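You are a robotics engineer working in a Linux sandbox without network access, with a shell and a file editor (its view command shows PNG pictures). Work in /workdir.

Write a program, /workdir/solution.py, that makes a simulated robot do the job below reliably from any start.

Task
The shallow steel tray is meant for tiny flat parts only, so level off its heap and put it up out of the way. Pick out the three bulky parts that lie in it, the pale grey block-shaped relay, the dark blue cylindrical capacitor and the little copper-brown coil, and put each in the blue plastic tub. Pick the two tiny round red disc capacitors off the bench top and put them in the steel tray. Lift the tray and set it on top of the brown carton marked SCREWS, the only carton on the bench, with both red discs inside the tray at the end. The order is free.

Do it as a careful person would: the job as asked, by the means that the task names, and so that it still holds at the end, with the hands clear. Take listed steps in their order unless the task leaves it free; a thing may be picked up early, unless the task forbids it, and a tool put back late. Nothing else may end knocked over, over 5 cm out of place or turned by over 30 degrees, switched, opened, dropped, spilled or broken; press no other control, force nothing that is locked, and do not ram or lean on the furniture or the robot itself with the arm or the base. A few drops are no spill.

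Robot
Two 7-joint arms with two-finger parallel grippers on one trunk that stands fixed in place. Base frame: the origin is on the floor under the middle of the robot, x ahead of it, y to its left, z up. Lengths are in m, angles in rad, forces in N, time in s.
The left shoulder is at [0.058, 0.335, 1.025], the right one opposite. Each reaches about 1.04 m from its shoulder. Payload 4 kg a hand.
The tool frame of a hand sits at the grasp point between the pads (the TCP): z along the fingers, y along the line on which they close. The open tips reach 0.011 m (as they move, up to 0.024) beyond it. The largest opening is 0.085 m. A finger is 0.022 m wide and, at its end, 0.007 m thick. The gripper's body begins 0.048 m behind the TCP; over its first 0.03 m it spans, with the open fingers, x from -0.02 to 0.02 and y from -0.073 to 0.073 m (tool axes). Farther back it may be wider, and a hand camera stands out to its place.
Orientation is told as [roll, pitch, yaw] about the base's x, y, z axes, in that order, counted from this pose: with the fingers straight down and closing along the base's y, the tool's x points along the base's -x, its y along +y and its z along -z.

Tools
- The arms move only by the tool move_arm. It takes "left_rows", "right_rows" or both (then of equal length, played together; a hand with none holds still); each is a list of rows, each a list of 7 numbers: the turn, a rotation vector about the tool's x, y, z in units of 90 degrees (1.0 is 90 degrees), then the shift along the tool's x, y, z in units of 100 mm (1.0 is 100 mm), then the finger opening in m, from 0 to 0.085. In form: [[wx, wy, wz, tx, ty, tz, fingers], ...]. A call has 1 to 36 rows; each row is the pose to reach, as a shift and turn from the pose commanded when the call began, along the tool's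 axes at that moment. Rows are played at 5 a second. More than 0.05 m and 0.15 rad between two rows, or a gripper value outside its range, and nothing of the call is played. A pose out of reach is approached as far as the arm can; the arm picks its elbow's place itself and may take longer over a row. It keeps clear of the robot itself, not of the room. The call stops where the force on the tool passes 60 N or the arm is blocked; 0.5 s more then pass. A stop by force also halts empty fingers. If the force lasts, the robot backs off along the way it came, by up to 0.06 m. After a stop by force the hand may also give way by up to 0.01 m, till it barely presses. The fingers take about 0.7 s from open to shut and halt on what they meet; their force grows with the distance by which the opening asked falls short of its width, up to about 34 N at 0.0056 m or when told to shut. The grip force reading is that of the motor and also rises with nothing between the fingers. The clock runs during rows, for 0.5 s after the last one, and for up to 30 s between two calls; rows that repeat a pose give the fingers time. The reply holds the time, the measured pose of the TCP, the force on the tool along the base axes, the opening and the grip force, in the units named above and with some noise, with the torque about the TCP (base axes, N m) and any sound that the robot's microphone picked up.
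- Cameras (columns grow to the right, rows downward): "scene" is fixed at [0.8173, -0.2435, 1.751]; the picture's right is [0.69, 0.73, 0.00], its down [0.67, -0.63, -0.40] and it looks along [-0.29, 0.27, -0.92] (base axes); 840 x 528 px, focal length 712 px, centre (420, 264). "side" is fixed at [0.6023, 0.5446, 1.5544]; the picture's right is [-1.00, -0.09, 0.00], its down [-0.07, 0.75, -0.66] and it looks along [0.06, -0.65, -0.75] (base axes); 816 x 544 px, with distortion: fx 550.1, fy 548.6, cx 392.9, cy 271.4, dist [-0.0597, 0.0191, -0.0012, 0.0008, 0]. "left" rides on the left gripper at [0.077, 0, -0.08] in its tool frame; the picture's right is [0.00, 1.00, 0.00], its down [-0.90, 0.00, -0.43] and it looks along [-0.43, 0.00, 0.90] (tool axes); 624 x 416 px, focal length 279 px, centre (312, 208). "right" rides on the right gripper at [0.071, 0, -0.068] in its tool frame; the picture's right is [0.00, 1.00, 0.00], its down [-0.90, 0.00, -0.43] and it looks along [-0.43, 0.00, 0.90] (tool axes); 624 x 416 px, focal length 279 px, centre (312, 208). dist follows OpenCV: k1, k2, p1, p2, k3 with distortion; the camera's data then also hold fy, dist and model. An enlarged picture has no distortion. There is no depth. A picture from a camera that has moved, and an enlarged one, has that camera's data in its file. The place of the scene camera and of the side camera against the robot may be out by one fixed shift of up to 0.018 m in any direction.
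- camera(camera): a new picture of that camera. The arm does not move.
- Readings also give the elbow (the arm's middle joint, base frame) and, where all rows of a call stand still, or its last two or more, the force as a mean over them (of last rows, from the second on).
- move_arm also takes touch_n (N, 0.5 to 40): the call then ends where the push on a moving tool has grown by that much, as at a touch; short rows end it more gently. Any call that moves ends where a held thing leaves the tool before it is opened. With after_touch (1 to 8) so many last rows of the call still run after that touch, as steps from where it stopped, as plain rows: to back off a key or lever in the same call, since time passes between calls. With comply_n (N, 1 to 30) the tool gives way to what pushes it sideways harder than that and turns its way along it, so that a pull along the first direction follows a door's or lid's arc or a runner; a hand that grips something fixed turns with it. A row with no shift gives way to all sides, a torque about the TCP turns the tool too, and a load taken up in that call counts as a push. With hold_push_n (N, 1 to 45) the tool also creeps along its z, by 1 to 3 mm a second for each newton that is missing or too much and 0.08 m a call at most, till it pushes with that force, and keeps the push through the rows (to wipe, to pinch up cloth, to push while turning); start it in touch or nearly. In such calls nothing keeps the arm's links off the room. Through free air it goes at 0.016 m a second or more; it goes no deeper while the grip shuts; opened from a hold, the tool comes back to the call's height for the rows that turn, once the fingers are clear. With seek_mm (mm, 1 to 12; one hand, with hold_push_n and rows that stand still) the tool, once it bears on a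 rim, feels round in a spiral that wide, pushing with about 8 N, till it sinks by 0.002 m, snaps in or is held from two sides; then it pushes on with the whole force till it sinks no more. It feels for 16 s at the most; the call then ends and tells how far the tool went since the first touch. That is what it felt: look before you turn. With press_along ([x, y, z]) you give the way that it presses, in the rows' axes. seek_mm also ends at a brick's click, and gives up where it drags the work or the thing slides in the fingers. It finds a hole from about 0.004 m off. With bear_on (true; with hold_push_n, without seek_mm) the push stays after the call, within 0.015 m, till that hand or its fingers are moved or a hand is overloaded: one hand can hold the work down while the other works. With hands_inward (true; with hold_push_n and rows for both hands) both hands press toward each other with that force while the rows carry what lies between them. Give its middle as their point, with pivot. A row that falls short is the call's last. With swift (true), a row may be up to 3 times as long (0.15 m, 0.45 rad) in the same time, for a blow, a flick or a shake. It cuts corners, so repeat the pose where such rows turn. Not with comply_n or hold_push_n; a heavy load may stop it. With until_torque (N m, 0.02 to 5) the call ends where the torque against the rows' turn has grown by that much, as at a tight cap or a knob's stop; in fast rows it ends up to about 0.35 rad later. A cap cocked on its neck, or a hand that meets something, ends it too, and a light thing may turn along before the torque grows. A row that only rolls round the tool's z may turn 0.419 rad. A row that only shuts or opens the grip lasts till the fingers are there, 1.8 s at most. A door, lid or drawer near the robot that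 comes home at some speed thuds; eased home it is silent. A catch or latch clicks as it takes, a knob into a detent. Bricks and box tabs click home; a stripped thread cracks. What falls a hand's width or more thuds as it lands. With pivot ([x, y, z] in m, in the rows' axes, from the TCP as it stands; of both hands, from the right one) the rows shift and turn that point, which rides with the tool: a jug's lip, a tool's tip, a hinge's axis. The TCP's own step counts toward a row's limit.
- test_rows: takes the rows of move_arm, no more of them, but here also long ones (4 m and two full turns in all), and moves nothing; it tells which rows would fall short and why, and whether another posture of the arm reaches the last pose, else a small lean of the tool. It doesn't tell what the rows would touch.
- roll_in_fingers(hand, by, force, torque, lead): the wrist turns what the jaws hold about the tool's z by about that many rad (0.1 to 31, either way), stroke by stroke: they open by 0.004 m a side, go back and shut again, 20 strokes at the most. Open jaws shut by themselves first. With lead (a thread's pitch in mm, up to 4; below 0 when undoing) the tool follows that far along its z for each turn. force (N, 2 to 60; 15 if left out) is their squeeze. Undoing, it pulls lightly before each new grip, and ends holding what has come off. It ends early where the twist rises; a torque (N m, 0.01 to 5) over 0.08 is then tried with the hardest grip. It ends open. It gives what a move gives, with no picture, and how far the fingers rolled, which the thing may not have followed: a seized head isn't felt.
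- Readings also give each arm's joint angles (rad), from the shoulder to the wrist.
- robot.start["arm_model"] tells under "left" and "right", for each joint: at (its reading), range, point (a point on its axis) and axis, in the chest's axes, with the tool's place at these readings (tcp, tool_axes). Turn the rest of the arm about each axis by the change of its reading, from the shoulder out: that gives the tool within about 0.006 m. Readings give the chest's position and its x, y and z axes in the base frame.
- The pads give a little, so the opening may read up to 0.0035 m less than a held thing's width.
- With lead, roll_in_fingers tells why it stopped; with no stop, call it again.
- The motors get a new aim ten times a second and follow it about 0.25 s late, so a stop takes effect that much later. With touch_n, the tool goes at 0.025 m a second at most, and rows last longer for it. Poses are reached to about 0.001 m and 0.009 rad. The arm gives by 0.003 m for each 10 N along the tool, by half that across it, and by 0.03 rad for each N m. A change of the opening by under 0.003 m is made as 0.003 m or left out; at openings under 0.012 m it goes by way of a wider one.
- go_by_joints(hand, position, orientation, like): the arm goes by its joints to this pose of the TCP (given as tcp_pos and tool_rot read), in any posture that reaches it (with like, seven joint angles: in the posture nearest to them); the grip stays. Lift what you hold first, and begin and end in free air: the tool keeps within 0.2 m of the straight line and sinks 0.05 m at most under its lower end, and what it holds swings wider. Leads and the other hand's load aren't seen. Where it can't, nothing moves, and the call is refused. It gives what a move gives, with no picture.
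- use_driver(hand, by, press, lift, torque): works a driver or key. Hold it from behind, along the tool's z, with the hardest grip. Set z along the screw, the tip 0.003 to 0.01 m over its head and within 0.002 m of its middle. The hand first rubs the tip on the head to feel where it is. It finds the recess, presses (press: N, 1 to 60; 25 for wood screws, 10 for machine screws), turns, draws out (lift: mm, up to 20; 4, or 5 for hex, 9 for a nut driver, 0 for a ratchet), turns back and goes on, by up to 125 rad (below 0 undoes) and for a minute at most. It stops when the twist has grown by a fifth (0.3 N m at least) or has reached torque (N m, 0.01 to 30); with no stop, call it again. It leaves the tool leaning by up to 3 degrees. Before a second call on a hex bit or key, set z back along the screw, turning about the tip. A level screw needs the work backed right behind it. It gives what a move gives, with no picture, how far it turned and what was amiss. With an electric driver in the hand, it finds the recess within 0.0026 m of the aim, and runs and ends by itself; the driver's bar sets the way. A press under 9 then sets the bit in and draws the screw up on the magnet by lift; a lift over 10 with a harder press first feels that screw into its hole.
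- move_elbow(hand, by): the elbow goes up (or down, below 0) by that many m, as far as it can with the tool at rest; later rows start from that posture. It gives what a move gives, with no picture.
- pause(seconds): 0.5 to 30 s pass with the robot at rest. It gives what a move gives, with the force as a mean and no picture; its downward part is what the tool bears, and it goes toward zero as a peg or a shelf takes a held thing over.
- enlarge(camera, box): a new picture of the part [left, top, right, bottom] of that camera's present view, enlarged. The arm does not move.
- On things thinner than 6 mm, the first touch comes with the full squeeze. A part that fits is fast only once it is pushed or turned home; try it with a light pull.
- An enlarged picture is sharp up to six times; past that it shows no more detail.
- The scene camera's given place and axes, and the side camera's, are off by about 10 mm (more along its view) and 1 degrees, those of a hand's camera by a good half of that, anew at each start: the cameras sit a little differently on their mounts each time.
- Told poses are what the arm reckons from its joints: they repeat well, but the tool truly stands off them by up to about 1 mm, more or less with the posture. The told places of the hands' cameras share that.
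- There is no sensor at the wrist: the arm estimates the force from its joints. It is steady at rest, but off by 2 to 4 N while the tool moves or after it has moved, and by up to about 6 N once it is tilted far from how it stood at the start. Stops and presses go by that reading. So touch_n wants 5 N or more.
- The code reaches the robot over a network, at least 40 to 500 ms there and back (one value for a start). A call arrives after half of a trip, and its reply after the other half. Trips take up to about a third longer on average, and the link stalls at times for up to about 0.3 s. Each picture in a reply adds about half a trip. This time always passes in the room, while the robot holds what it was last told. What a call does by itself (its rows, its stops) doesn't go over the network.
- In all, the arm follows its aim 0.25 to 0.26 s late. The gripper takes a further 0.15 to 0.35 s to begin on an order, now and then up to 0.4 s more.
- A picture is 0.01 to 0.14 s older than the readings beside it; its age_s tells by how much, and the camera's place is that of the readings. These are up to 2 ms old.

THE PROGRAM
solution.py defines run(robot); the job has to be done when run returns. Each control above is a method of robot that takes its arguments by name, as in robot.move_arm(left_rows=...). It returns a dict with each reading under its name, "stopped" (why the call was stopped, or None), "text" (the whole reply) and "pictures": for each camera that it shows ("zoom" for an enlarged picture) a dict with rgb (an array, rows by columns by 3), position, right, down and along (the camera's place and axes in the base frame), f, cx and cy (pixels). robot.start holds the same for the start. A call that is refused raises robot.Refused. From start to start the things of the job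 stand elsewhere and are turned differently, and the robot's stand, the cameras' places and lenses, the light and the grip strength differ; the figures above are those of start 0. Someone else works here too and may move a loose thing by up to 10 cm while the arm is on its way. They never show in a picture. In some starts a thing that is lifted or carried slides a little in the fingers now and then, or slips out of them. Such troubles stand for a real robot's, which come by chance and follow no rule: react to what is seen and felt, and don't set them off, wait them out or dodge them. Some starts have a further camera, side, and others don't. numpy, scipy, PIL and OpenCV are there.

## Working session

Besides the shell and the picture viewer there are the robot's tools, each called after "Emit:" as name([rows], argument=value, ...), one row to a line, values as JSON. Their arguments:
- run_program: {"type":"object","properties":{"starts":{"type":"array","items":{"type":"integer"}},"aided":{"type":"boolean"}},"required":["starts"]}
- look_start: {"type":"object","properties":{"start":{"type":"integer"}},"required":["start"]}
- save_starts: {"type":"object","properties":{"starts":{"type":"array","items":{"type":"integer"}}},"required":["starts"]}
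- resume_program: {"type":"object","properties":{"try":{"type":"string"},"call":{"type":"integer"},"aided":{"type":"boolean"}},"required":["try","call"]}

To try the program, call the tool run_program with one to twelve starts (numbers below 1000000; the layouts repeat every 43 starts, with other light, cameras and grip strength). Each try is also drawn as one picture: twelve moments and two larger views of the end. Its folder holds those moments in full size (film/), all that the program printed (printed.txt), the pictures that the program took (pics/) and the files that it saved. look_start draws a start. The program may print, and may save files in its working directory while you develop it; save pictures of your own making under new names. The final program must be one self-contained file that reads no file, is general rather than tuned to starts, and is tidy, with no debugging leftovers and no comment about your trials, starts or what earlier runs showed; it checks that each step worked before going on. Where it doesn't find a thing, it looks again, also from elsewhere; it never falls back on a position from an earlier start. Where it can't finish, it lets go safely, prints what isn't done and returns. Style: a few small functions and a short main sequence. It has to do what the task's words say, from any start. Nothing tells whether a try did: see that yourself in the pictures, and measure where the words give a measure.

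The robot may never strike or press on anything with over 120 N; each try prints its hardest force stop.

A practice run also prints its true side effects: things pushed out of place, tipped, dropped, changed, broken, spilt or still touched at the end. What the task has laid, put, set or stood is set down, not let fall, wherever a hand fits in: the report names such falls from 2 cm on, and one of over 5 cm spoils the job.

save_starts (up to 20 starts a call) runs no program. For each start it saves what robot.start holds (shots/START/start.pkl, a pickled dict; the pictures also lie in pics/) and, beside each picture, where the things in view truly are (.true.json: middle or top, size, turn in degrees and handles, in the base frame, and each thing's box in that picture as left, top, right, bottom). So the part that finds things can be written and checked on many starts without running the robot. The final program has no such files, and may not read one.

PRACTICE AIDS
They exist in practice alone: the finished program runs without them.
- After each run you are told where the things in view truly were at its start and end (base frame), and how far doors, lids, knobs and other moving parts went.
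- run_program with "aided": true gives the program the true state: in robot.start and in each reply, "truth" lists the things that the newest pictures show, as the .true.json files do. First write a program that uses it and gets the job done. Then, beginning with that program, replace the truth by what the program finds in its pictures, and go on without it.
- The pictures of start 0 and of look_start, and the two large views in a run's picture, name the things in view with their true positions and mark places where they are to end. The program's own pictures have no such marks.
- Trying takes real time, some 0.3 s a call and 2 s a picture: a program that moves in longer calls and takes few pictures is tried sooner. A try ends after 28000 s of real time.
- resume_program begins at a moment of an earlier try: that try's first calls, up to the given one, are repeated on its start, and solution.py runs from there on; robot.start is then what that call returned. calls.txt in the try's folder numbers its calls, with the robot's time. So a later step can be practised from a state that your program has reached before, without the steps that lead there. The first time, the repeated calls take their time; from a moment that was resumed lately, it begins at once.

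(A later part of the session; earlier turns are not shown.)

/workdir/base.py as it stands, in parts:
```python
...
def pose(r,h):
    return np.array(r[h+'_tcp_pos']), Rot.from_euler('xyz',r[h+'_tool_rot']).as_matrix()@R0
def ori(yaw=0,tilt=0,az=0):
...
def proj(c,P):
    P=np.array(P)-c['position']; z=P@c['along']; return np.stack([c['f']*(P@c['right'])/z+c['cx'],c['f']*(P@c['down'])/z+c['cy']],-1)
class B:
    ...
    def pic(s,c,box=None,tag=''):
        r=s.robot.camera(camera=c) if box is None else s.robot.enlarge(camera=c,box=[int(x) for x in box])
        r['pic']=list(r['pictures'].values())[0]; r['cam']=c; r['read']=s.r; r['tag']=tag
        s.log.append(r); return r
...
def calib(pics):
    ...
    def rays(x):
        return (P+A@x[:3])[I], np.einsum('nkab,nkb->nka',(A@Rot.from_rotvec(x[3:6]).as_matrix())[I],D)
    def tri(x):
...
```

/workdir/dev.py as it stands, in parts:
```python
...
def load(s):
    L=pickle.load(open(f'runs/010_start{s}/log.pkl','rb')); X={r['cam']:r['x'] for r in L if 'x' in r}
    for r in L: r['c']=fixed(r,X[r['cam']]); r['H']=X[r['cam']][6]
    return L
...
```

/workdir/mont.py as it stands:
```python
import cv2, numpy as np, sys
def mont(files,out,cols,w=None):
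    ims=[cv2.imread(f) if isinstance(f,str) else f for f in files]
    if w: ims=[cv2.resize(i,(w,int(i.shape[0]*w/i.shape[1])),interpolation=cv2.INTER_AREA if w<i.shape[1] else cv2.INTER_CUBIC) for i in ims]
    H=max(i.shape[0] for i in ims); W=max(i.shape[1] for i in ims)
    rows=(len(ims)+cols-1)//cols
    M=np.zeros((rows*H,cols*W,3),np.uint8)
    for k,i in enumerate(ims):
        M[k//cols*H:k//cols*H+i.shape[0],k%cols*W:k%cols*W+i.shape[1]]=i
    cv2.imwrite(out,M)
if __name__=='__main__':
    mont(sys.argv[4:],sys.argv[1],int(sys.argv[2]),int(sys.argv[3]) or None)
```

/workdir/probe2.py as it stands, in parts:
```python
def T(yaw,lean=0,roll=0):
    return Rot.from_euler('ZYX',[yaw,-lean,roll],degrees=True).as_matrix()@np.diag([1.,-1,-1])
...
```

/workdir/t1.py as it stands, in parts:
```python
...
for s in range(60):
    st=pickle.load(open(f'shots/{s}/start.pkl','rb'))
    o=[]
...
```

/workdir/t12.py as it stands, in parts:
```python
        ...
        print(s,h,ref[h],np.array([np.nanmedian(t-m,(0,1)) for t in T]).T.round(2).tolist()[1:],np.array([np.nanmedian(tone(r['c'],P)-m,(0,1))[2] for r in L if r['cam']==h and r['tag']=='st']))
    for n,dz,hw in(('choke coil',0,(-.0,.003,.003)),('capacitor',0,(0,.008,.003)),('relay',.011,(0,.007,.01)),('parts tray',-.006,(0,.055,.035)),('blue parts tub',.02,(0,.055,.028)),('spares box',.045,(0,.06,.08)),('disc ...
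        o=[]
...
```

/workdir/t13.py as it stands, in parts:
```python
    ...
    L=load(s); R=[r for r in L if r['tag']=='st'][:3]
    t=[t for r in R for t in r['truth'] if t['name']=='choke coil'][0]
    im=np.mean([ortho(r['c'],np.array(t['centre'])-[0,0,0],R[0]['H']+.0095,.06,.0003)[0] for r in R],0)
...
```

View /tmp/m.png

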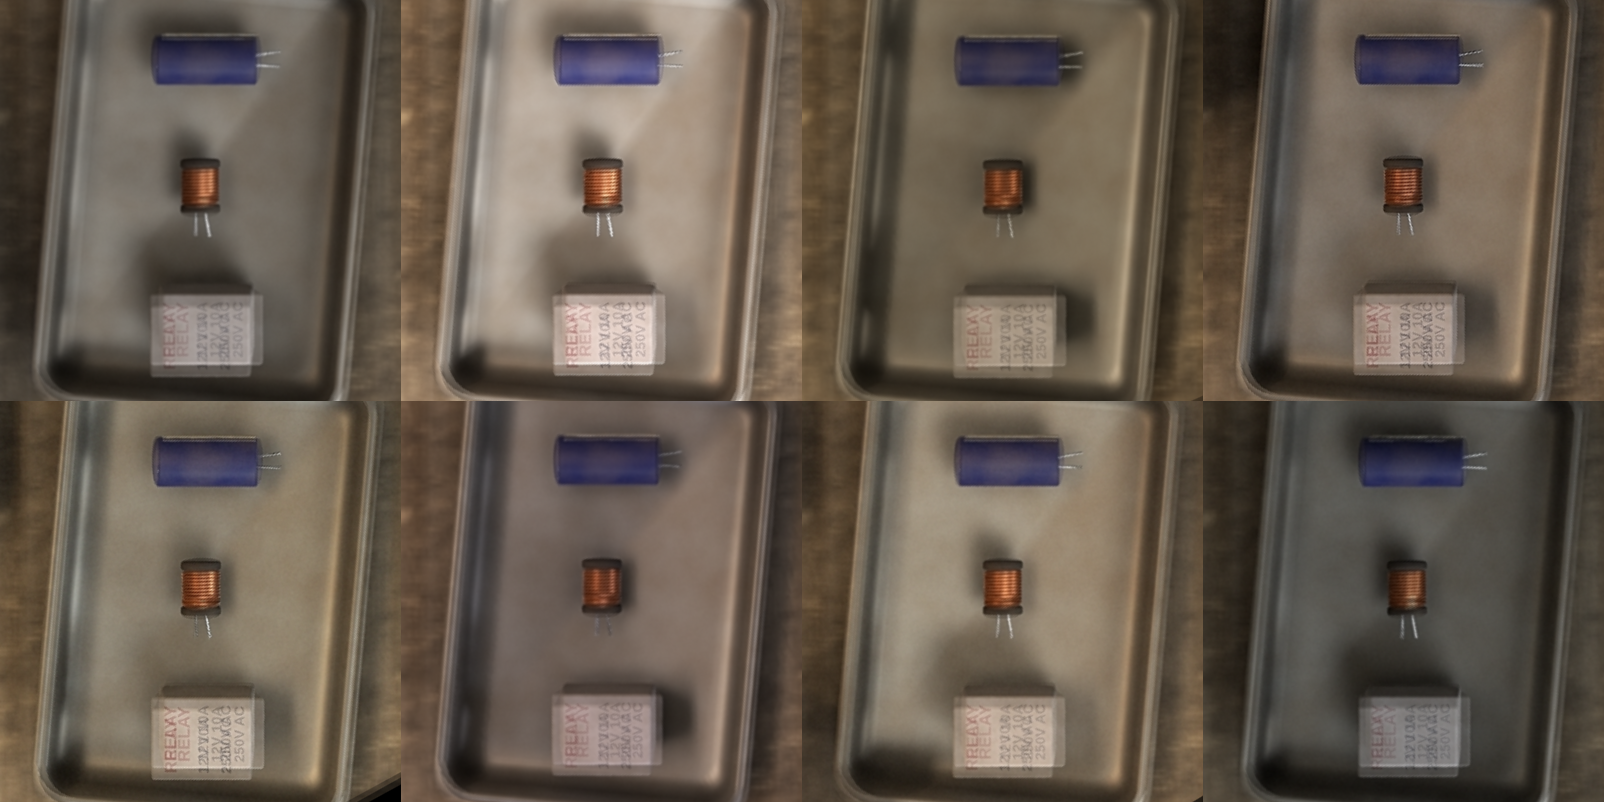

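```bash
cd /workdir && mkdir -p src && cat > src/a_geom.py <<'E'
"""Move the tray's bulky parts to the tub, put the two red discs in the tray, set it on the carton.

Everything is found with the hand cameras, which are first calibrated against the bench top.
Poses are 4x4 matrices in the base frame; lengths are in m and angles in rad.
"""
import itertools
import warnings
from dataclasses import dataclass, replace

import cv2
import numpy as np
from scipy.optimize import least_squares
from scipy.spatial.transform import Rotation

UP = np.array([0.0, 0.0, 1.0])
WRIST, REACH = 0.3095, 0.722    # TCP to wrist, and farthest wrist from the shoulder
MOST_SPIN = np.radians(128)     # of the camera's side, away from straight outward
TIP, HALF_PAD, WIDE = 0.024, 0.011, 0.085
HOVER = 0.06                    # the last look is taken this far back from a grip
BENCH_GUESS = 0.76              # only aims the first pictures; the height is then measured
ATTEMPTS = 7

# Survey pictures: aim x, aim y (mirrored for the right hand), distance, spin and lean in degrees.
SURVEY = [(0.72, 0.22, 0.34, -110, 10), (0.72, 0.10, 0.28, -55, 15), (0.74, 0.05, 0.36, 0, 25),
          (0.74, 0.30, 0.36, 0, 25), (0.68, 0.25, 0.30, 55, 15), (0.74, 0.20, 0.34, 105, 10)]


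@dataclass(frozen=True)
class Shape:
    """How a kind of thing looks; a tone is log(R/G), log(G/B), log brightness against the bench."""
    name: str
    size: tuple         # length, width, height
    outline: float      # the height at which its outline shows from above
    tone: tuple
    spread: tuple       # how far its tone may stray
    least_score: float
    bite: float = 0.0   # the height at which the pads are centred on it
    wall: float = 0.0   # thickness of wall and floor, if it is hollow

    @property
    def bulky(self):
        return self.size[0] > 0.05


TRAY = Shape("tray", (.130, .090, .020), .019, (-.08, -.12, 0), (.07, .07, 9), .5, .011, .004)
TUB = Shape("tub", (.130, .070, .040), .040, (-.28, -.62, 0), (.2, .25, 9), .5, wall=.005)
CARTON = Shape("carton", (.190, .150, .090), .090, (.09, .15, .25), (.06, .07, .5), .5)
RELAY = Shape("relay", (.028, .020, .022), .022, (-.07, -.17, .5), (.05, .05, .25), .5, .009)
COIL = Shape("coil", (.016, .011, .011), .006, (.40, .21, 0), (.17, .17, 9), .5, .005)
CAPACITOR = Shape("capacitor", (.030, .014, .014), .007, (-.10, -.60, -.3), (.08, .2, .5), .5, .006)
DISC = Shape("disc", (.009, .009, .004), .003, (.85, 0, 0), (.3, .2, 9), .5, .0006)


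@dataclass(frozen=True)
class Thing:
    """A thing as it was seen: the middle of its foot and the heading of its length."""
    shape: Shape
    foot: np.ndarray
    yaw: float = 0.0
    score: float = 0.0

    @property
    def pose(self):
        return frame(self.foot, Rotation.from_euler("z", self.yaw))

    @property
    def support(self):
        """The height at which other things lie in it or on it."""
        return self.foot[2] + (self.shape.wall or self.shape.size[2])

    def covers(self, points, margin=0.0):
        """Which of the points are within its footprint, grown by the margin."""
        local = np.abs(apply(np.linalg.inv(self.pose), points))
        return (local[..., :2] < np.array(self.shape.size[:2]) / 2 + margin).all(-1)


# ---------------------------------------------------------------- geometry

def frame(position, rotation):
    """Poses from positions and rotations, one or many."""
    matrix = rotation.as_matrix()
    poses = np.zeros(matrix.shape[:-2] + (4, 4))
    poses[..., :3, :3], poses[..., :3, 3], poses[..., 3, 3] = matrix, position, 1
    return poses


def attitude(heading, lean=0.0, roll=0.0):
    """Fingers down, with the camera's side toward the heading and the fingers leaning that way."""
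    angles = np.broadcast_arrays(heading, -lean, roll + np.pi)
    return Rotation.from_euler("ZYX", np.stack(angles, -1))


def apply(poses, points):
    if poses.ndim == 2:
        return points @ poses[:3, :3].T + poses[:3, 3]
    return points @ poses[:, :3, :3].transpose(0, 2, 1) + poses[:, None, :3, 3]


def shifted(poses, offset):
    poses = poses.copy()
    poses[..., :3, 3] += offset
    return poses


def backed(poses, distance):
    return shifted(poses, -np.asarray(distance)[..., None] * poses[..., :3, 2])


def wrap(angle, period=2 * np.pi):
    return (angle + period / 2) % period - period / 2


def plane(centre, half, cell):
    """A level square grid of points; its rows run along x and its columns along y."""
    steps = np.arange(-round(half / cell), round(half / cell) + 1) * cell
    return centre + np.stack(np.broadcast_arrays(steps[:, None], steps, 0.0), -1)


def combinations(*choices):
    return np.array(list(itertools.product(*choices))).T


def block(low, high, spacing):
    """Points that fill a box."""
    counts = np.ceil(np.abs(np.subtract(high, low)) / spacing).astype(int) + 1
    return combinations(*map(np.linspace, low, high, counts)).T


def finger(opening):
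    """Points on the finger at the tool's +y, from its pad back to its links."""
    inner = opening / 2
    pieces = [((-.011, inner, TIP), (.011, inner + .007, TIP - .036), (.004, .004, .006)),
              ((-.007, inner + .013, TIP - .006), (.007, inner + .013, TIP - .036), .007),
              ((-.012, inner + .021, TIP - .039), (.012, inner + .021, TIP - .039), .008),
              ((-.014, inner + .010, TIP - .044), (.014, inner + .031, TIP - .044), .01),
              ((-.020, .015, -.045), (.020, max(.062, inner + .031), -.065), .02)]
    return np.vstack([block(*piece) for piece in pieces])


def gripper(opening):
    """Points on both fingers, the gripper's body and its camera."""
    body = block((-.04, -.04, -.095), (.093, .04, -.08), .027)
    return np.vstack([finger(opening), finger(opening) * (1, -1, 1), body])
E
cat > src/b_vision.py <<'E'


# ---------------------------------------------------------------- seeing

def tones(rgb):
    red, green, blue = np.log(rgb.astype(np.float32) + 8).transpose(2, 0, 1)
    return np.dstack([red - green, green - blue, (red + green + blue) / 3])


def camera_pose(picture):
    axes = np.column_stack([picture[axis] for axis in ("right", "down", "along")])
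    return frame(picture["position"], Rotation.from_matrix(axes))


def blur(image, sigma):
    return cv2.GaussianBlur(image, (0, 0), sigma)


class View:
    """A hand camera's picture, with the fingers and what they hold masked out."""

    def __init__(self, picture, head, hidden):
        self.rgb, self.focal = picture["rgb"], picture["f"]
        self.centre = np.array([picture["cx"], picture["cy"]]) - 0.5
        self.head = head
        self.camera = self.told = camera_pose(picture)
        self.mask = np.zeros(self.rgb.shape[:2], np.uint8)
        for points in hidden:
            hull = cv2.convexHull(self.pixels(points).astype(np.int32))
            cv2.fillConvexPoly(self.mask, hull, 1)
            cv2.polylines(self.mask, [hull], True, 1, int(self.focal / 20))
        self.tone = None

    def corrected(self, error):
        """The camera's true pose, given the shift and turn of its mount."""
        mount = frame(error[:3], Rotation.from_rotvec(error[3:6]))
        return self.head @ mount @ np.linalg.inv(self.head) @ self.told

    def develop(self, error, bench_tone):
        self.camera = self.corrected(error)
        self.tone = blur(tones(self.rgb) - np.float32(bench_tone), 0.6)
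        self.tone[self.mask > 0] = np.nan

    def pixels(self, points):
        local = apply(np.linalg.inv(self.camera), points)
        return self.focal * local[..., :2] / np.maximum(local[..., 2:], 0.01) + self.centre

    def sample(self, grid):
        """The tones at a grid of points; NaN where the picture doesn't show them."""
        return cv2.remap(self.tone, self.pixels(grid).astype(np.float32), None,
                         cv2.INTER_LINEAR, borderValue=[np.nan] * 3)


def matched_rays(views):
    """For each feature that two views share: their indices, and its ray in either camera."""
    sift = cv2.SIFT_create(2000, contrastThreshold=0.015, enable_precise_upscale=True)
    features = [sift.detectAndCompute(cv2.cvtColor(view.rgb, cv2.COLOR_RGB2GRAY), 1 - view.mask)
                for view in views]
    pairs, rays = [], []
    for pair in itertools.combinations(range(len(views)), 2):
        for best, second in cv2.BFMatcher().knnMatch(*(features[i][1] for i in pair), k=2):
            if best.distance < 0.8 * second.distance:
                pairs.append(pair)
                rays.append([[*(features[i][0][k].pt - views[i].centre) / views[i].focal, 1]
                             for i, k in zip(pair, (best.queryIdx, best.trainIdx))])
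    return np.array(pairs), np.array(rays)


def calibrate(views):
    """The error of the camera's mount and the bench's height, or None if the views don't agree."""
    pairs, rays = matched_rays(views)

    def sights(error, chosen):
        cameras = np.array([view.corrected(error) for view in views])[pairs[chosen]]
        return cameras[..., :3, 3], np.einsum("nkab,nkb->nka", cameras[..., :3, :3], rays[chosen])

    def crossings(error, chosen=slice(None)):
        origin, ray = sights(error, chosen)
        normal, base = np.cross(ray[:, 0], ray[:, 1]), origin[:, 1] - origin[:, 0]
        area = np.linalg.norm(normal, axis=1)
        depth = (np.cross(base, ray[:, 1]) * normal).sum(1) / area ** 2
        return (base * normal).sum(1) / area, origin[:, 0, 2] + depth * ray[:, 0, 2]

    def misfit(error, chosen):
        origin, ray = sights(error, chosen)
        points = origin + ray * ((error[6] - origin[..., 2]) / ray[..., 2])[..., None]
        return (points[:, 0, :2] - points[:, 1, :2]).ravel() * 1000

    gap, height = crossings(np.zeros(6))
    likely = (abs(gap) < 0.025) & (abs(height - BENCH_GUESS) < 0.15)
    rough = least_squares(lambda error: crossings(error, likely)[0] * 1000, np.zeros(6),
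                          loss="cauchy", f_scale=0.5, x_scale=0.01, bounds=(-0.04, 0.04)).x
    gap, height = crossings(rough)
    likely &= abs(gap) < 0.0015
    bench = max(height[likely], key=lambda z: (abs(height[likely] - z) < 0.002).sum(), default=0)
    likely &= abs(height - bench) < 0.003
    if likely.sum() < 60:
        return None
    fit = least_squares(misfit, [*rough, bench], args=[likely],
                        loss="cauchy", f_scale=0.4, x_scale=0.01)
    return (fit.x[:6], fit.x[6]) if np.median(abs(fit.fun)) < 0.5 else None


def evidence(views, shape, grid, cell):
    """Over all views: how like the shape each point is coloured, and the tone's steps in x, y."""
    reach = max(1, round(0.0007 / cell))
    layers = []
    for view in views:
        tone = view.sample(grid)
        likeness = np.exp(-(((tone - shape.tone) / shape.spread) ** 2).sum(-1) / 2)
        steps = [np.roll(tone, reach, axis) - np.roll(tone, -reach, axis) for axis in (0, 1)]
        layers.append(np.dstack([likeness, *steps]).astype(np.float32))
    return np.nanmean(layers, 0)


def outline_scores(layers, yaw, length, width):
    """How well a rectangle of this size (in cells) fits at each cell, by colour and by edges."""
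    size = layers.shape[:2]
    turn = cv2.getRotationMatrix2D(((size[0] - 1) / 2,) * 2, -np.degrees(yaw), 1)
    layers = cv2.warpAffine(layers, turn, size)

    def mean(image, rows, columns):
        return cv2.blur(image, (int(columns) // 2 * 2 + 1, int(rows) // 2 * 2 + 1))

    def edges(steps, rows, columns, axis, span):
        strength = np.linalg.norm(mean(steps, rows, columns), axis=-1)
        strength /= strength + 0.2
        return sum(np.roll(strength, side * round(span / 2), axis) for side in (-1, 1))

    rim = 0.25 * width + 2
    share = length * width / ((length + rim) * (width + rim))
    inside = mean(layers[..., 0], length, width)
    around = (mean(layers[..., 0], length + rim, width + rim) - share * inside) / (1 - share)
    along = np.float32(np.cos(yaw)) * layers[..., 1:4] + np.float32(np.sin(yaw)) * layers[..., 4:]
    across = np.float32(np.cos(yaw)) * layers[..., 4:] - np.float32(np.sin(yaw)) * layers[..., 1:4]
    sides = edges(along, 1, 0.7 * width, 0, length) + edges(across, 0.8 * length, 1, 1, width)
    return cv2.warpAffine(inside - around + sides / 4, turn, size, flags=cv2.WARP_INVERSE_MAP | 1)


def best_fit(views, shape, centre, radius, cell, yaws, allowed):
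    length, width, _ = shape.size
    grid = plane(centre, radius + 0.8 * length, cell)
    layers = np.nan_to_num(evidence(views, shape, grid + shape.outline * UP, cell))
    barred = (np.linalg.norm(grid - centre, axis=-1) > radius) | ~allowed(grid)
    fits = []
    for yaw in yaws:
        scores = outline_scores(layers, yaw, length / cell, width / cell)
        scores[barred] = -1
        fits.append(Thing(shape, grid.reshape(-1, 3)[scores.argmax()], yaw, scores.max()))
    return max(fits, key=lambda thing: thing.score)


def anywhere(points):
    return np.ones(points.shape[:-1], bool)


def locate(views, shape, centre, radius, allowed=anywhere):
    """The best match for the shape standing at the centre's height within the radius, or None."""
    cell = min(shape.size[1] / 9, 0.002)
    turns = 1 if shape is DISC else 45 if shape.bulky else 12
    rough = best_fit(views, shape, centre, radius, cell, np.arange(turns) * np.pi / turns, allowed)
    yaws = rough.yaw + np.linspace(-1, 1, min(turns, 13)) * np.pi / turns
    fine = best_fit(views, shape, rough.foot, 2.5 * cell, cell / 4, yaws, allowed)
    return fine if fine.score > shape.least_score else None


def lead_heading(views, disc):
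    """The way that a disc's two bright wire leads point."""
    cell, headings = 0.0002, np.radians(np.arange(0, 360, 2))[:, None]
    grid = plane(disc.foot + 0.002 * UP, 0.015, cell)
    blue = [view.sample(grid) @ np.float32([-1 / 3, -2 / 3, 1]) for view in views]
    thin = np.nanmean([cv2.morphologyEx(blur(image, 0.8), cv2.MORPH_TOPHAT, np.ones((7, 7)))
                       for image in blue], 0)
    thin = np.sqrt(np.nan_to_num(thin, posinf=0, neginf=0).clip(0))
    out = np.linspace(0.0055, 0.012, 20)
    support = 1.0
    for side in (-1, 1):
        lead = (out + 1j * side * (0.001 + 0.075 * out)) * np.exp(1j * headings) / cell
        columns, rows = (np.float32(part + len(grid) // 2) for part in (lead.imag, lead.real))
        support = support * cv2.remap(thin, columns, rows, cv2.INTER_LINEAR).mean(1)
    return headings[support.argmax(), 0]


def relief(views, grid):
    """Heights above the grid: of bulky things by stereo, and of small litter by its contrast."""
    heights, costs = np.arange(0, 0.05, 0.002), []
    for height in heights:
        samples = [view.sample(grid + height * UP) for view in views]
        gaps = [first - second for first, second in itertools.combinations(samples, 2)]
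        gap = np.nanmean([abs(gap - np.nanmedian(gap[::4, ::4], (0, 1))).sum(-1) for gap in gaps], 0)
        costs.append(blur(np.nan_to_num(gap, nan=np.nanmedian(gap)), 1.5))
    costs = np.array(costs)
    costs[1:] = 1.25 * costs[1:] + np.median(costs[0]) * (0.2 + 15 * heights[1:, None, None])
    tall = cv2.morphologyEx(np.float32(heights[costs.argmin(0)]), cv2.MORPH_OPEN, np.ones((7, 7)))
    flat = np.nan_to_num(np.nanmean([view.sample(grid + 0.001 * UP) for view in views], 0))
    usual = cv2.medianBlur(np.uint8((flat * 60 + 128).clip(0, 255)), 21) / 60 - 128 / 60
    litter = np.linalg.norm((flat - usual) * (2, 2, 1), axis=-1) > 0.4
    return np.maximum(tall, 0.0035 * litter)
E
cat > vt.py <<'E'
import pickle,time,warnings,sys
warnings.simplefilter('ignore')
exec(open('/workdir/src/a_geom.py').read()+open('/workdir/src/b_vision.py').read())
from mont import mont
np.set_printoptions(precision=3,suppress=True,linewidth=200)
def tool(r,h): return frame(r[h+'_tcp_pos'],Rotation.from_euler('xyz',r[h+'_tool_rot'])*Rotation.from_euler('y',np.pi))
def load010(s):
    L=pickle.load(open(f'runs/010_start{s}/log.pkl','rb')); st=pickle.load(open(f'shots/{s}/start.pkl','rb')); out={}; T={}
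    for h in('right','left'):
        mount=np.linalg.inv(tool(st,h))@camera_pose(st['pictures'][h]); V=[]
        for r in L:
            for t in r['truth']: T[t['name'],tuple(np.round(t['centre'][:2],2))]=t
            if r['cam']==h:
                p=tool(r['read'],h); v=View(r['pic'],p@mount,[apply(p,finger(.085)*(1,k,1)) for k in(1,-1)]); v.ctr=r.get('ctr'); V.append(v)
        e,H=calibrate(V[:6])
        for v in V[:6]: v.develop(e,0)
        ref=np.nanmedian([v.sample(plane(np.array([.75,0,H]),.17,.004)) for v in V[:6]],(0,1,2))
        for v in V: v.develop(e,ref)
        out[h]=(V,H)
    return out,list(T.values())
NAMES={TRAY:'parts tray',TUB:'blue parts tub',CARTON:'spares box',RELAY:'relay',COIL:'choke coil',CAPACITOR:'capacitor',DISC:'disc capacitor'}
def true_of(T,shape):
    o=[]
    for t in T:
        if t['name']==NAMES[shape] and (shape is not DISC or t['size'][0]>.0165):
            a=np.radians(t['yaw']); k={COIL:.004,CAPACITOR:.004,DISC:.004}.get(shape,0)
            o.append((np.array(t['centre'])+k*np.array([np.cos(a),np.sin(a),0]),a+(np.pi/2 if shape in(CARTON,RELAY) else 0)))
    return o
def err(f,T):
    if f is None: return 'None'
    c,a=min(true_of(T,f.shape),key=lambda o:np.linalg.norm(o[0][:2]-f.foot[:2]))
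    return '%s %.2f (%.1f %.1f %.0f)'%(f.shape.name,f.score,*(f.foot-c)[:2]*1000,np.degrees(wrap(f.yaw-a,np.pi)))
if __name__=='__main__':
  ims=[]
  for s in [3,5,8,12,20,26,30,33]:
    t0=time.time(); D,T=load010(s); V,H=D['right']; t1=time.time()
    fs=[locate(V[:6],sh,np.array([.72,-.12,H]),.33) for sh in(TRAY,TUB,CARTON)]; t2=time.time()
    print(s,round(H,4),[err(f,T) for f in fs],'t',round(t1-t0,1),round(t2-t1,1))
    print('    ',[err(locate(V[6:9],sh,V[6].ctr*[1,1,0]+UP*(H+(0 if sh is TRAY else .004)),.07),T) for sh in(TRAY,RELAY,COIL,CAPACITOR)],round(time.time()-t2,1))
    V,H=D['left']; seen=[]; o=[]; t2=time.time()
    for k in range(3):
        f=locate(V[:6],replace(DISC,least_score=0) if 0 else DISC,np.array([.75,.22,H]),.35,lambda p:np.all([anywhere(p)]+[~t.covers(p,.008) for t in seen],0))
        if f: seen.append(f)
        o.append(err(f,T))
    print('    ',o,round(time.time()-t2,1))
    for k in(6,9):
        if len(V)>k:
            f=locate(V[k:k+3],DISC,V[k].ctr*[1,1,0]+UP*H,.04); f=replace(f,yaw=lead_heading(V[k:k+3],f)); print('        ',err(f,T))
            g=plane(f.foot,.06,.001); h=relief(V[k:k+3],g); im=np.nanmean([v.sample(g) for v in V[k:k+3]],0)[...,2]
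            ims.append(np.vstack([cv2.cvtColor(np.uint8((np.nan_to_num(im)*100+128).clip(0,255)),cv2.COLOR_GRAY2BGR),cv2.applyColorMap((np.sqrt(h/.05)*255).astype('u1'),cv2.COLORMAP_TURBO)]))
  mont([cv2.resize(i,None,fx=2,fy=2) for i in ims],'/tmp/m.png',8)
  cv2.imwrite('/tmp/n.png',np.hstack([v.rgb//(1+v.mask[...,None]) for v in V[2:4]])[...,::-1])
E
python3 vt.py
```

```text
3 0.7607 ['tray 1.08 (0.5 0.0 0)', 'tub 1.12 (-1.5 0.5 1)', 'carton 0.87 (0.5 0.0 -0)'] t 2.7 5.5
     ['tray 1.27 (0.0 0.0 0)', 'relay 1.41 (0.0 0.5 -1)', 'coil 1.22 (-0.6 -0.1 -1)', 'capacitor 1.31 (0.3 -0.4 1)'] 0.6
     ['disc 1.03 (-39.2 0.6 -41)', 'disc 1.00 (-3.1 6.8 70)', 'disc 0.96 (-33.7 14.9 -41)'] 1.6
         disc 1.12 (-34.0 14.4 33)
         disc 1.36 (-2.9 7.3 4)
5 0.7597 ['tray 1.06 (-0.0 0.5 0)', 'tub 0.91 (-0.5 2.5 1)', 'carton 1.10 (-1.0 1.0 -0)'] t 2.4 5.0
     ['tray 1.24 (0.0 0.5 0)', 'relay 1.27 (0.0 0.5 -1)', 'coil 1.13 (-0.6 0.5 -1)', 'capacitor 1.27 (0.7 0.0 1)'] 0.6
     ['disc 0.87 (-171.0 41.7 -87)', 'disc 0.87 (-174.0 27.5 -87)', 'disc 0.84 (-6.1 -5.6 -45)'] 1.7
         disc 1.37 (-0.0 8.0 5)
         disc 1.29 (-6.1 -5.8 -3)
8 0.7591 ['tray 1.19 (0.5 -0.5 0)', 'tub 1.05 (-1.5 -2.0 0)', 'carton 1.25 (0.5 0.0 1)'] t 2.3 5.4
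     ['tray 1.36 (0.5 0.0 0)', 'relay 1.43 (0.0 0.0 -1)', 'coil 1.18 (-0.3 0.2 1)', 'capacitor 1.31 (0.7 -0.4 -1)'] 0.6
     ['disc 1.09 (1.9 -7.4 80)', 'disc 1.01 (-152.6 20.3 80)', 'disc 0.96 (-147.1 35.1 80)'] 1.6
         disc 1.33 (7.2 3.6 1)
         disc 1.41 (2.4 -7.2 0)
12 0.7624 ['tray 0.97 (0.5 -0.5 0)', 'tub 1.02 (-1.0 0.0 -0)', 'carton 1.26 (0.0 -0.5 -0)'] t 2.0 5.2
     ['tray 1.04 (-0.5 0.0 0)', 'relay 1.32 (-0.5 0.0 1)', 'coil 1.11 (0.3 -0.1 -1)', 'capacitor 1.26 (0.3 -0.4 -1)'] 0.6
     ['disc 0.92 (-165.5 55.8 -35)', 'disc 0.92 (6.8 4.0 -35)', 'disc 0.89 (-171.2 41.3 -35)'] 1.7
         disc 1.28 (-7.7 2.7 -1)
         disc 1.38 (6.5 4.3 3)
20 0.7588 ['tray 0.93 (0.5 0.0 0)', 'tub 1.18 (-0.0 0.0 0)', 'carton 1.34 (0.0 0.0 0)'] t 2.4 5.1
     ['tray 1.14 (0.0 0.0 -0)', 'relay 1.36 (0.0 0.0 1)', 'coil 1.08 (-0.6 0.2 -1)', 'capacitor 1.24 (0.7 0.0 -1)'] 0.6
     ['disc 0.99 (-102.7 175.8 89)', 'disc 0.89 (-97.4 189.5 89)', 'disc 0.82 (-0.4 -8.2 89)'] 1.6
         disc 1.32 (0.1 -8.5 -1)
         disc 1.30 (-7.9 1.0 1)
26 0.7605 ['tray 1.05 (0.5 0.0 0)', 'tub 1.02 (-1.0 2.0 0)', 'carton 1.21 (-1.0 0.0 -0)'] t 2.5 5.8
     ['tray 1.17 (0.0 0.0 0)', 'relay 1.39 (-0.5 0.0 -1)', 'coil 1.14 (-0.9 0.2 1)', 'capacitor 1.26 (0.3 0.0 -1)'] 0.7
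     ['disc 1.07 (5.5 3.6 -36)', 'disc 0.98 (-164.1 81.1 37)', 'disc 0.96 (-158.6 95.3 37)'] 1.7
         disc 1.27 (5.4 -5.4 1)
         disc 1.42 (5.5 4.1 2)
30 0.76 ['tray 0.72 (-111.5 -11.5 89)', 'tub 0.94 (-2.5 0.5 0)', 'carton 0.54 (-0.5 -0.5 0)'] t 2.3 5.6
     ['None', 'relay 0.73 (0.0 0.0 1)', 'coil 1.13 (-0.6 0.2 -1)', 'capacitor 1.00 (0.7 -0.4 1)'] 0.6
     ['disc 1.11 (-0.3 -9.0 87)', 'disc 1.04 (-76.5 110.3 87)', 'disc 0.98 (-71.0 124.5 87)'] 1.6
         disc 1.28 (-6.6 -5.2 -2)
         disc 1.42 (0.2 -8.7 -3)
33 0.7588 ['tray 1.19 (0.5 1.0 0)', 'tub 1.17 (1.5 -0.5 1)', 'carton 1.14 (0.5 1.5 1)'] t 2.9 5.1
     ['tray 1.35 (0.0 1.0 0)', 'relay 1.44 (0.0 1.5 -1)', 'coil 1.18 (-0.6 1.1 1)', 'capacitor 1.25 (0.7 0.8 1)'] 0.9
     ['disc 1.01 (8.9 -1.5 11)', 'disc 0.97 (-87.1 85.2 11)', 'disc 0.92 (-81.1 100.0 11)'] 1.6
         disc 1.32 (5.1 -6.9 -1)
         disc 1.35 (8.7 -0.8 1)
```

View /tmp/m.png

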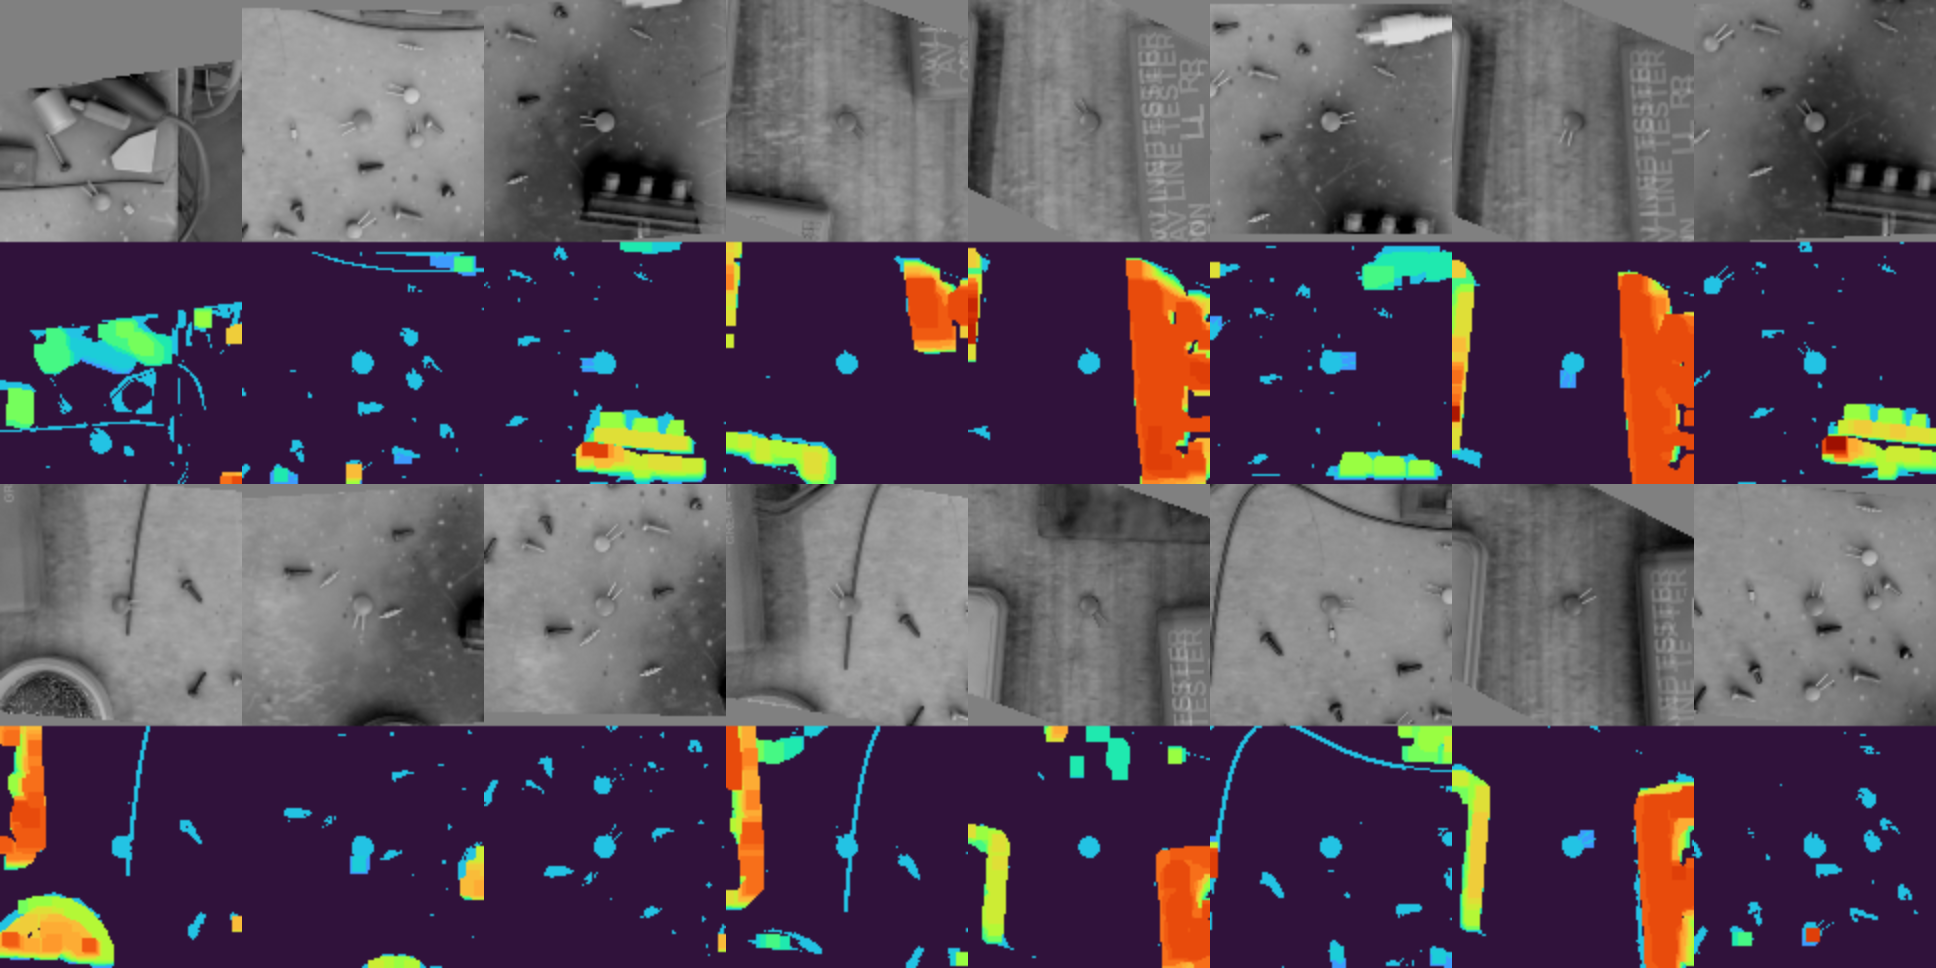

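View /tmp/n.png

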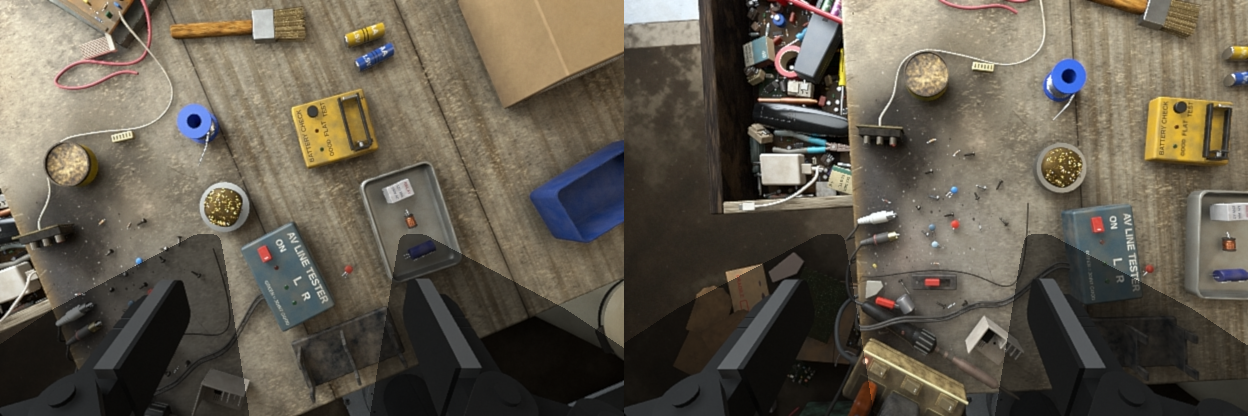

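```bash
cd /workdir && python3 - <<'E'
import re
a=open('src/a_geom.py').read()
i=a.index('def finger(opening)')
a=a[:i]+'''def tip(opening):
    """How far the finger tips reach beyond the TCP."""
    return np.sqrt(0.0572 ** 2 - (opening / 2 - 0.005) ** 2) - 0.0332


def fingers(opening):
    """Points on the fingers, as a list of convex pieces from the pads back to the links."""
    inner, end = opening / 2, tip(opening)
    boxes = [((-.011, inner, end), (.011, inner + .007, end - .036), (.004, .004, .006)),
             ((-.007, inner + .008, end - .006), (.007, inner + .013, end - .036), .007),
             ((-.012, inner + .010, end - .039), (.012, inner + .021, end - .042), .011),
             ((-.014, inner + .005, end - .044), (.014, inner + .031, end - .05), .01),
             ((-.020, 0, -.045), (.020, max(.062, inner + .031), -.07), .02)]
    return [block(*box) * (1, side, 1) for box in boxes for side in (-1, 1)]


def gripper(opening):
    """Points on the fingers, the gripper's body and its camera."""
    return np.vstack([*fingers(opening), block((-.04, -.04, -.095), (.093, .04, -.08), .027)])
'''
a=a.replace("TIP, HALF_PAD, WIDE = 0.024, 0.011, 0.085","HALF_PAD, WIDE = 0.011, 0.085").replace("(.85, 0, 0), (.3, .2, 9)","(.78, 0, 0), (.27, .2, 9)")
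open('src/a_geom.py','w').write(a)
b=open('src/b_vision.py').read()
b=b.replace("int(self.focal / 20))","int(self.focal / 16))")
b=b.replace("    return np.nanmean(layers, 0)\n","    seen = np.isfinite(layers).sum(0)\n    return np.float32(np.nansum(layers, 0) / (0.75 * seen + 0.25 * len(views)))\n")
b=b.replace("np.nan_to_num(evidence(views, shape, grid + shape.outline * UP, cell))","evidence(views, shape, grid + shape.outline * UP, cell)")
b=b.replace('''    def misfit(error, chosen):
        origin, ray = sights(error, chosen)
        points = origin + ray * ((error[6] - origin[..., 2]) / ray[..., 2])[..., None]
        return (points[:, 0, :2] - points[:, 1, :2]).ravel() * 1000
''','''    def on_bench(error):
        origin, ray = sights(error, likely)
        return origin + ray * ((error[6] - origin[..., 2]) / ray[..., 2])[..., None]
''').replace('''    fit = least_squares(misfit, [*rough, bench], args=[likely],
                        loss="cauchy", f_scale=0.4, x_scale=0.01)
    return (fit.x[:6], fit.x[6]) if np.median(abs(fit.fun)) < 0.5 else None''','''    fit = least_squares(lambda error: np.diff(on_bench(error)[..., :2], axis=1).ravel() * 1000,
                        [*rough, bench], loss="cauchy", f_scale=0.4, x_scale=0.01)
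    return (fit.x[:6], on_bench(fit.x)[:, 0]) if np.median(abs(fit.fun)) < 0.5 else None''').replace("The error of the camera's mount and the bench's height, or","The error of the camera's mount and points on the bench top, or")
open('src/b_vision.py','w').write(b)
v=open('vt.py').read()
v=v.replace("[apply(p,finger(.085)*(1,k,1)) for k in(1,-1)]","[apply(p,q) for q in fingers(.085)]").replace("+k*np.array","-k*np.array")
v=v.replace("e,H=calibrate(V[:6])","e,P=calibrate(V[:6]); H=P[0,2]").replace("        for v in V: v.develop(e,ref)","""        def tn(P): return np.nanmedian([v.sample(P[:,None]+block((-.006,-.006,0),(.006,.006,0),.004)) for v in V[:6]],(0,1,2))
        r2=tn(P[P[:,1]<np.percentile(P[:,1],40)]); print('  tone',h,len(P),(P[:,1]<.1).sum(),ref,tn(P),r2); ref=r2
        for v in V: v.develop(e,ref)""")
open('vt.py','w').write(v)
E
python3 vt.py
```

```text
  tone right 1979 1940 [0.123 0.178 4.61 ] [0.136 0.195 4.781] [0.142 0.205 4.784]
  tone left 1946 726 [0.126 0.184 4.653] [0.118 0.179 4.846] [0.127 0.191 4.808]
3 0.7607 ['tray 0.94 (-0.0 0.0 0)', 'tub 1.07 (-1.5 0.5 1)', 'carton 0.90 (0.5 0.0 -0)'] t 1.9 4.7
     ['tray 1.22 (0.0 0.0 0)', 'relay 1.20 (0.0 0.0 -1)', 'coil 1.21 (-8.6 -0.1 -1)', 'capacitor 1.22 (0.7 -8.4 1)'] 0.6
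     ['disc 1.00 (-0.4 -0.8 70)', 'disc 0.75 (-18.8 -54.1 -41)', 'disc 0.72 (-45.3 -4.4 -41)'] 1.6
         disc 1.21 (-0.0 -0.9 3)
         disc 1.32 (-0.1 -0.3 4)
  tone right 2220 2183 [0.158 0.207 5.024] [0.175 0.232 5.009] [0.212 0.29  4.933]
  tone left 2050 779 [0.185 0.211 4.95 ] [0.17  0.19  5.073] [0.186 0.218 5.015]
5 0.7597 ['tray 0.54 (-115.5 -88.5 -85)', 'tub 0.72 (-1.0 -1.0 -2)', 'None'] t 2.2 5.1
     ['tray 0.64 (0.0 0.5 0)', 'relay 0.84 (0.0 0.5 -1)', 'coil 1.13 (-8.6 0.5 -1)', 'capacitor 1.11 (0.7 -8.0 1)'] 0.6
     ['disc 0.86 (-0.4 0.1 -45)', 'disc 0.85 (-1.0 -0.2 -87)', 'disc 0.65 (-147.5 -30.2 -87)'] 1.4
         disc 1.36 (-0.5 0.0 3)
         disc 1.34 (-0.4 -0.2 -3)
  tone right 3127 3120 [0.174 0.294 4.559] [0.178 0.3   4.741] [0.174 0.299 4.824]
  tone left 1758 894 [0.054 0.193 4.636] [0.05  0.186 4.752] [0.062 0.205 4.73 ]
8 0.7591 ['tray 1.13 (0.5 -0.5 0)', 'tub 1.01 (-1.0 -1.0 1)', 'carton 0.97 (0.5 0.0 1)'] t 3.0 5.1
     ['tray 1.36 (0.5 0.0 0)', 'relay 1.11 (0.0 0.0 -1)', 'coil 1.18 (-8.3 0.2 1)', 'capacitor 1.16 (0.7 -8.4 -1)'] 0.6
     ['disc 1.05 (0.6 0.4 80)', 'disc 0.85 (-153.9 28.2 80)', 'disc 0.81 (-148.4 42.9 80)'] 1.7
         disc 1.37 (0.3 -0.6 1)
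         disc 1.37 (1.1 0.7 0)
  tone right 1462 1432 [0.184 0.234 4.608] [0.197 0.257 4.778] [0.214 0.282 4.803]
  tone left 1883 692 [0.174 0.224 4.573] [0.164 0.21  4.644] [0.176 0.229 4.658]
12 0.7623 ['tray 0.66 (0.5 -0.5 0)', 'tub 0.95 (-1.0 0.0 0)', 'carton 0.92 (0.5 -0.5 -0)'] t 2.2 5.5
     ['tray 0.84 (-0.5 0.0 0)', 'relay 0.95 (-0.5 0.0 1)', 'coil 1.11 (-7.7 -0.1 -1)', 'capacitor 1.07 (0.3 -8.4 -1)'] 0.7
     ['disc 0.87 (0.5 -0.5 -35)', 'disc 0.71 (-0.0 -0.2 21)', 'disc 0.69 (-151.0 -12.5 -35)'] 1.8
         disc 1.31 (-0.3 -0.2 -1)
         disc 1.33 (-0.0 -0.3 3)
  tone right 1791 1785 [0.156 0.266 4.724] [0.164 0.282 4.891] [0.172 0.299 4.904]
  tone left 1548 468 [0.154 0.253 4.7  ] [0.136 0.227 4.814] [0.17 0.27 4.72]
20 0.7588 ['tray 0.69 (0.5 0.0 0)', 'tub 1.09 (-0.0 0.0 0)', 'carton 1.14 (0.0 0.0 0)'] t 2.6 4.9
     ['tray 1.00 (0.0 0.0 -0)', 'relay 1.07 (0.0 0.0 1)', 'coil 1.09 (-8.6 0.2 -1)', 'capacitor 1.11 (0.7 -8.0 -1)'] 0.6
     ['disc 0.83 (-0.6 -0.3 89)', 'disc 0.66 (-1.3 -1.5 11)', 'disc 0.57 (57.2 133.0 11)'] 1.5
         disc 1.35 (-0.3 -0.5 -1)
         disc 1.29 (-0.3 -0.8 3)
  tone right 2797 2739 [0.196 0.184 4.582] [0.211 0.208 4.722] [0.228 0.238 4.763]
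  tone left 805 343 [0.182 0.206 4.465] [0.176 0.197 4.552] [0.192 0.223 4.532]
26 0.7605 ['tray 0.66 (0.5 0.0 0)', 'tub 0.90 (-1.0 2.0 0)', 'carton 0.78 (-1.0 0.0 -0)'] t 1.9 4.2
     ['tray 0.88 (0.0 0.0 0)', 'relay 0.98 (-0.5 0.0 -1)', 'coil 1.09 (-8.9 0.2 1)', 'capacitor 1.06 (0.3 -8.0 -1)'] 0.5
     ['disc 1.08 (-1.0 -1.1 -36)', 'disc 0.77 (-1.4 -1.3 37)', 'disc 0.72 (-170.4 85.9 37)'] 1.4
         disc 1.29 (-1.2 -0.6 1)
         disc 1.37 (-1.0 -0.6 0)
  tone right 1566 1553 [0.239 0.359 4.847] [0.213 0.315 4.838] [0.215 0.319 4.868]
  tone left 1447 348 [0.177 0.271 4.788] [0.16  0.254 4.919] [0.173 0.27  4.874]
30 0.76 ['tray 0.54 (-0.0 0.0 0)', 'tub 0.89 (-0.5 0.5 0)', 'carton 0.83 (-0.5 -0.5 0)'] t 1.7 4.3
     ['tray 0.77 (0.0 0.0 0)', 'relay 0.92 (0.0 0.0 1)', 'coil 1.16 (-8.6 0.2 -1)', 'capacitor 1.13 (0.7 -8.4 1)'] 0.5
     ['disc 1.12 (-0.5 -1.3 87)', 'disc 0.99 (0.1 -0.3 -34)', 'disc 0.70 (-51.0 61.0 87)'] 1.4
         disc 1.33 (0.1 -0.8 -2)
         disc 1.38 (-0.2 -0.8 -3)
  tone right 2147 2137 [0.09  0.165 4.482] [0.098 0.176 4.562] [0.106 0.187 4.506]
  tone left 1532 970 [0.076 0.168 4.797] [0.073 0.165 4.951] [0.08  0.178 4.946]
33 0.7588 ['tray 1.12 (0.5 1.0 0)', 'tub 1.04 (-0.5 -1.0 1)', 'carton 0.97 (0.5 1.5 1)'] t 2.0 4.4
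     ['tray 1.35 (0.5 1.0 0)', 'relay 1.37 (0.0 1.5 -1)', 'coil 1.18 (-8.6 1.1 1)', 'capacitor 1.22 (0.7 -7.2 1)'] 0.6
     ['disc 0.99 (1.1 0.0 11)', 'disc 0.83 (-94.9 86.5 11)', 'disc 0.82 (0.9 -0.6 59)'] 1.5
         disc 1.36 (0.9 -0.1 -1)
         disc 1.30 (1.1 0.8 1)
```

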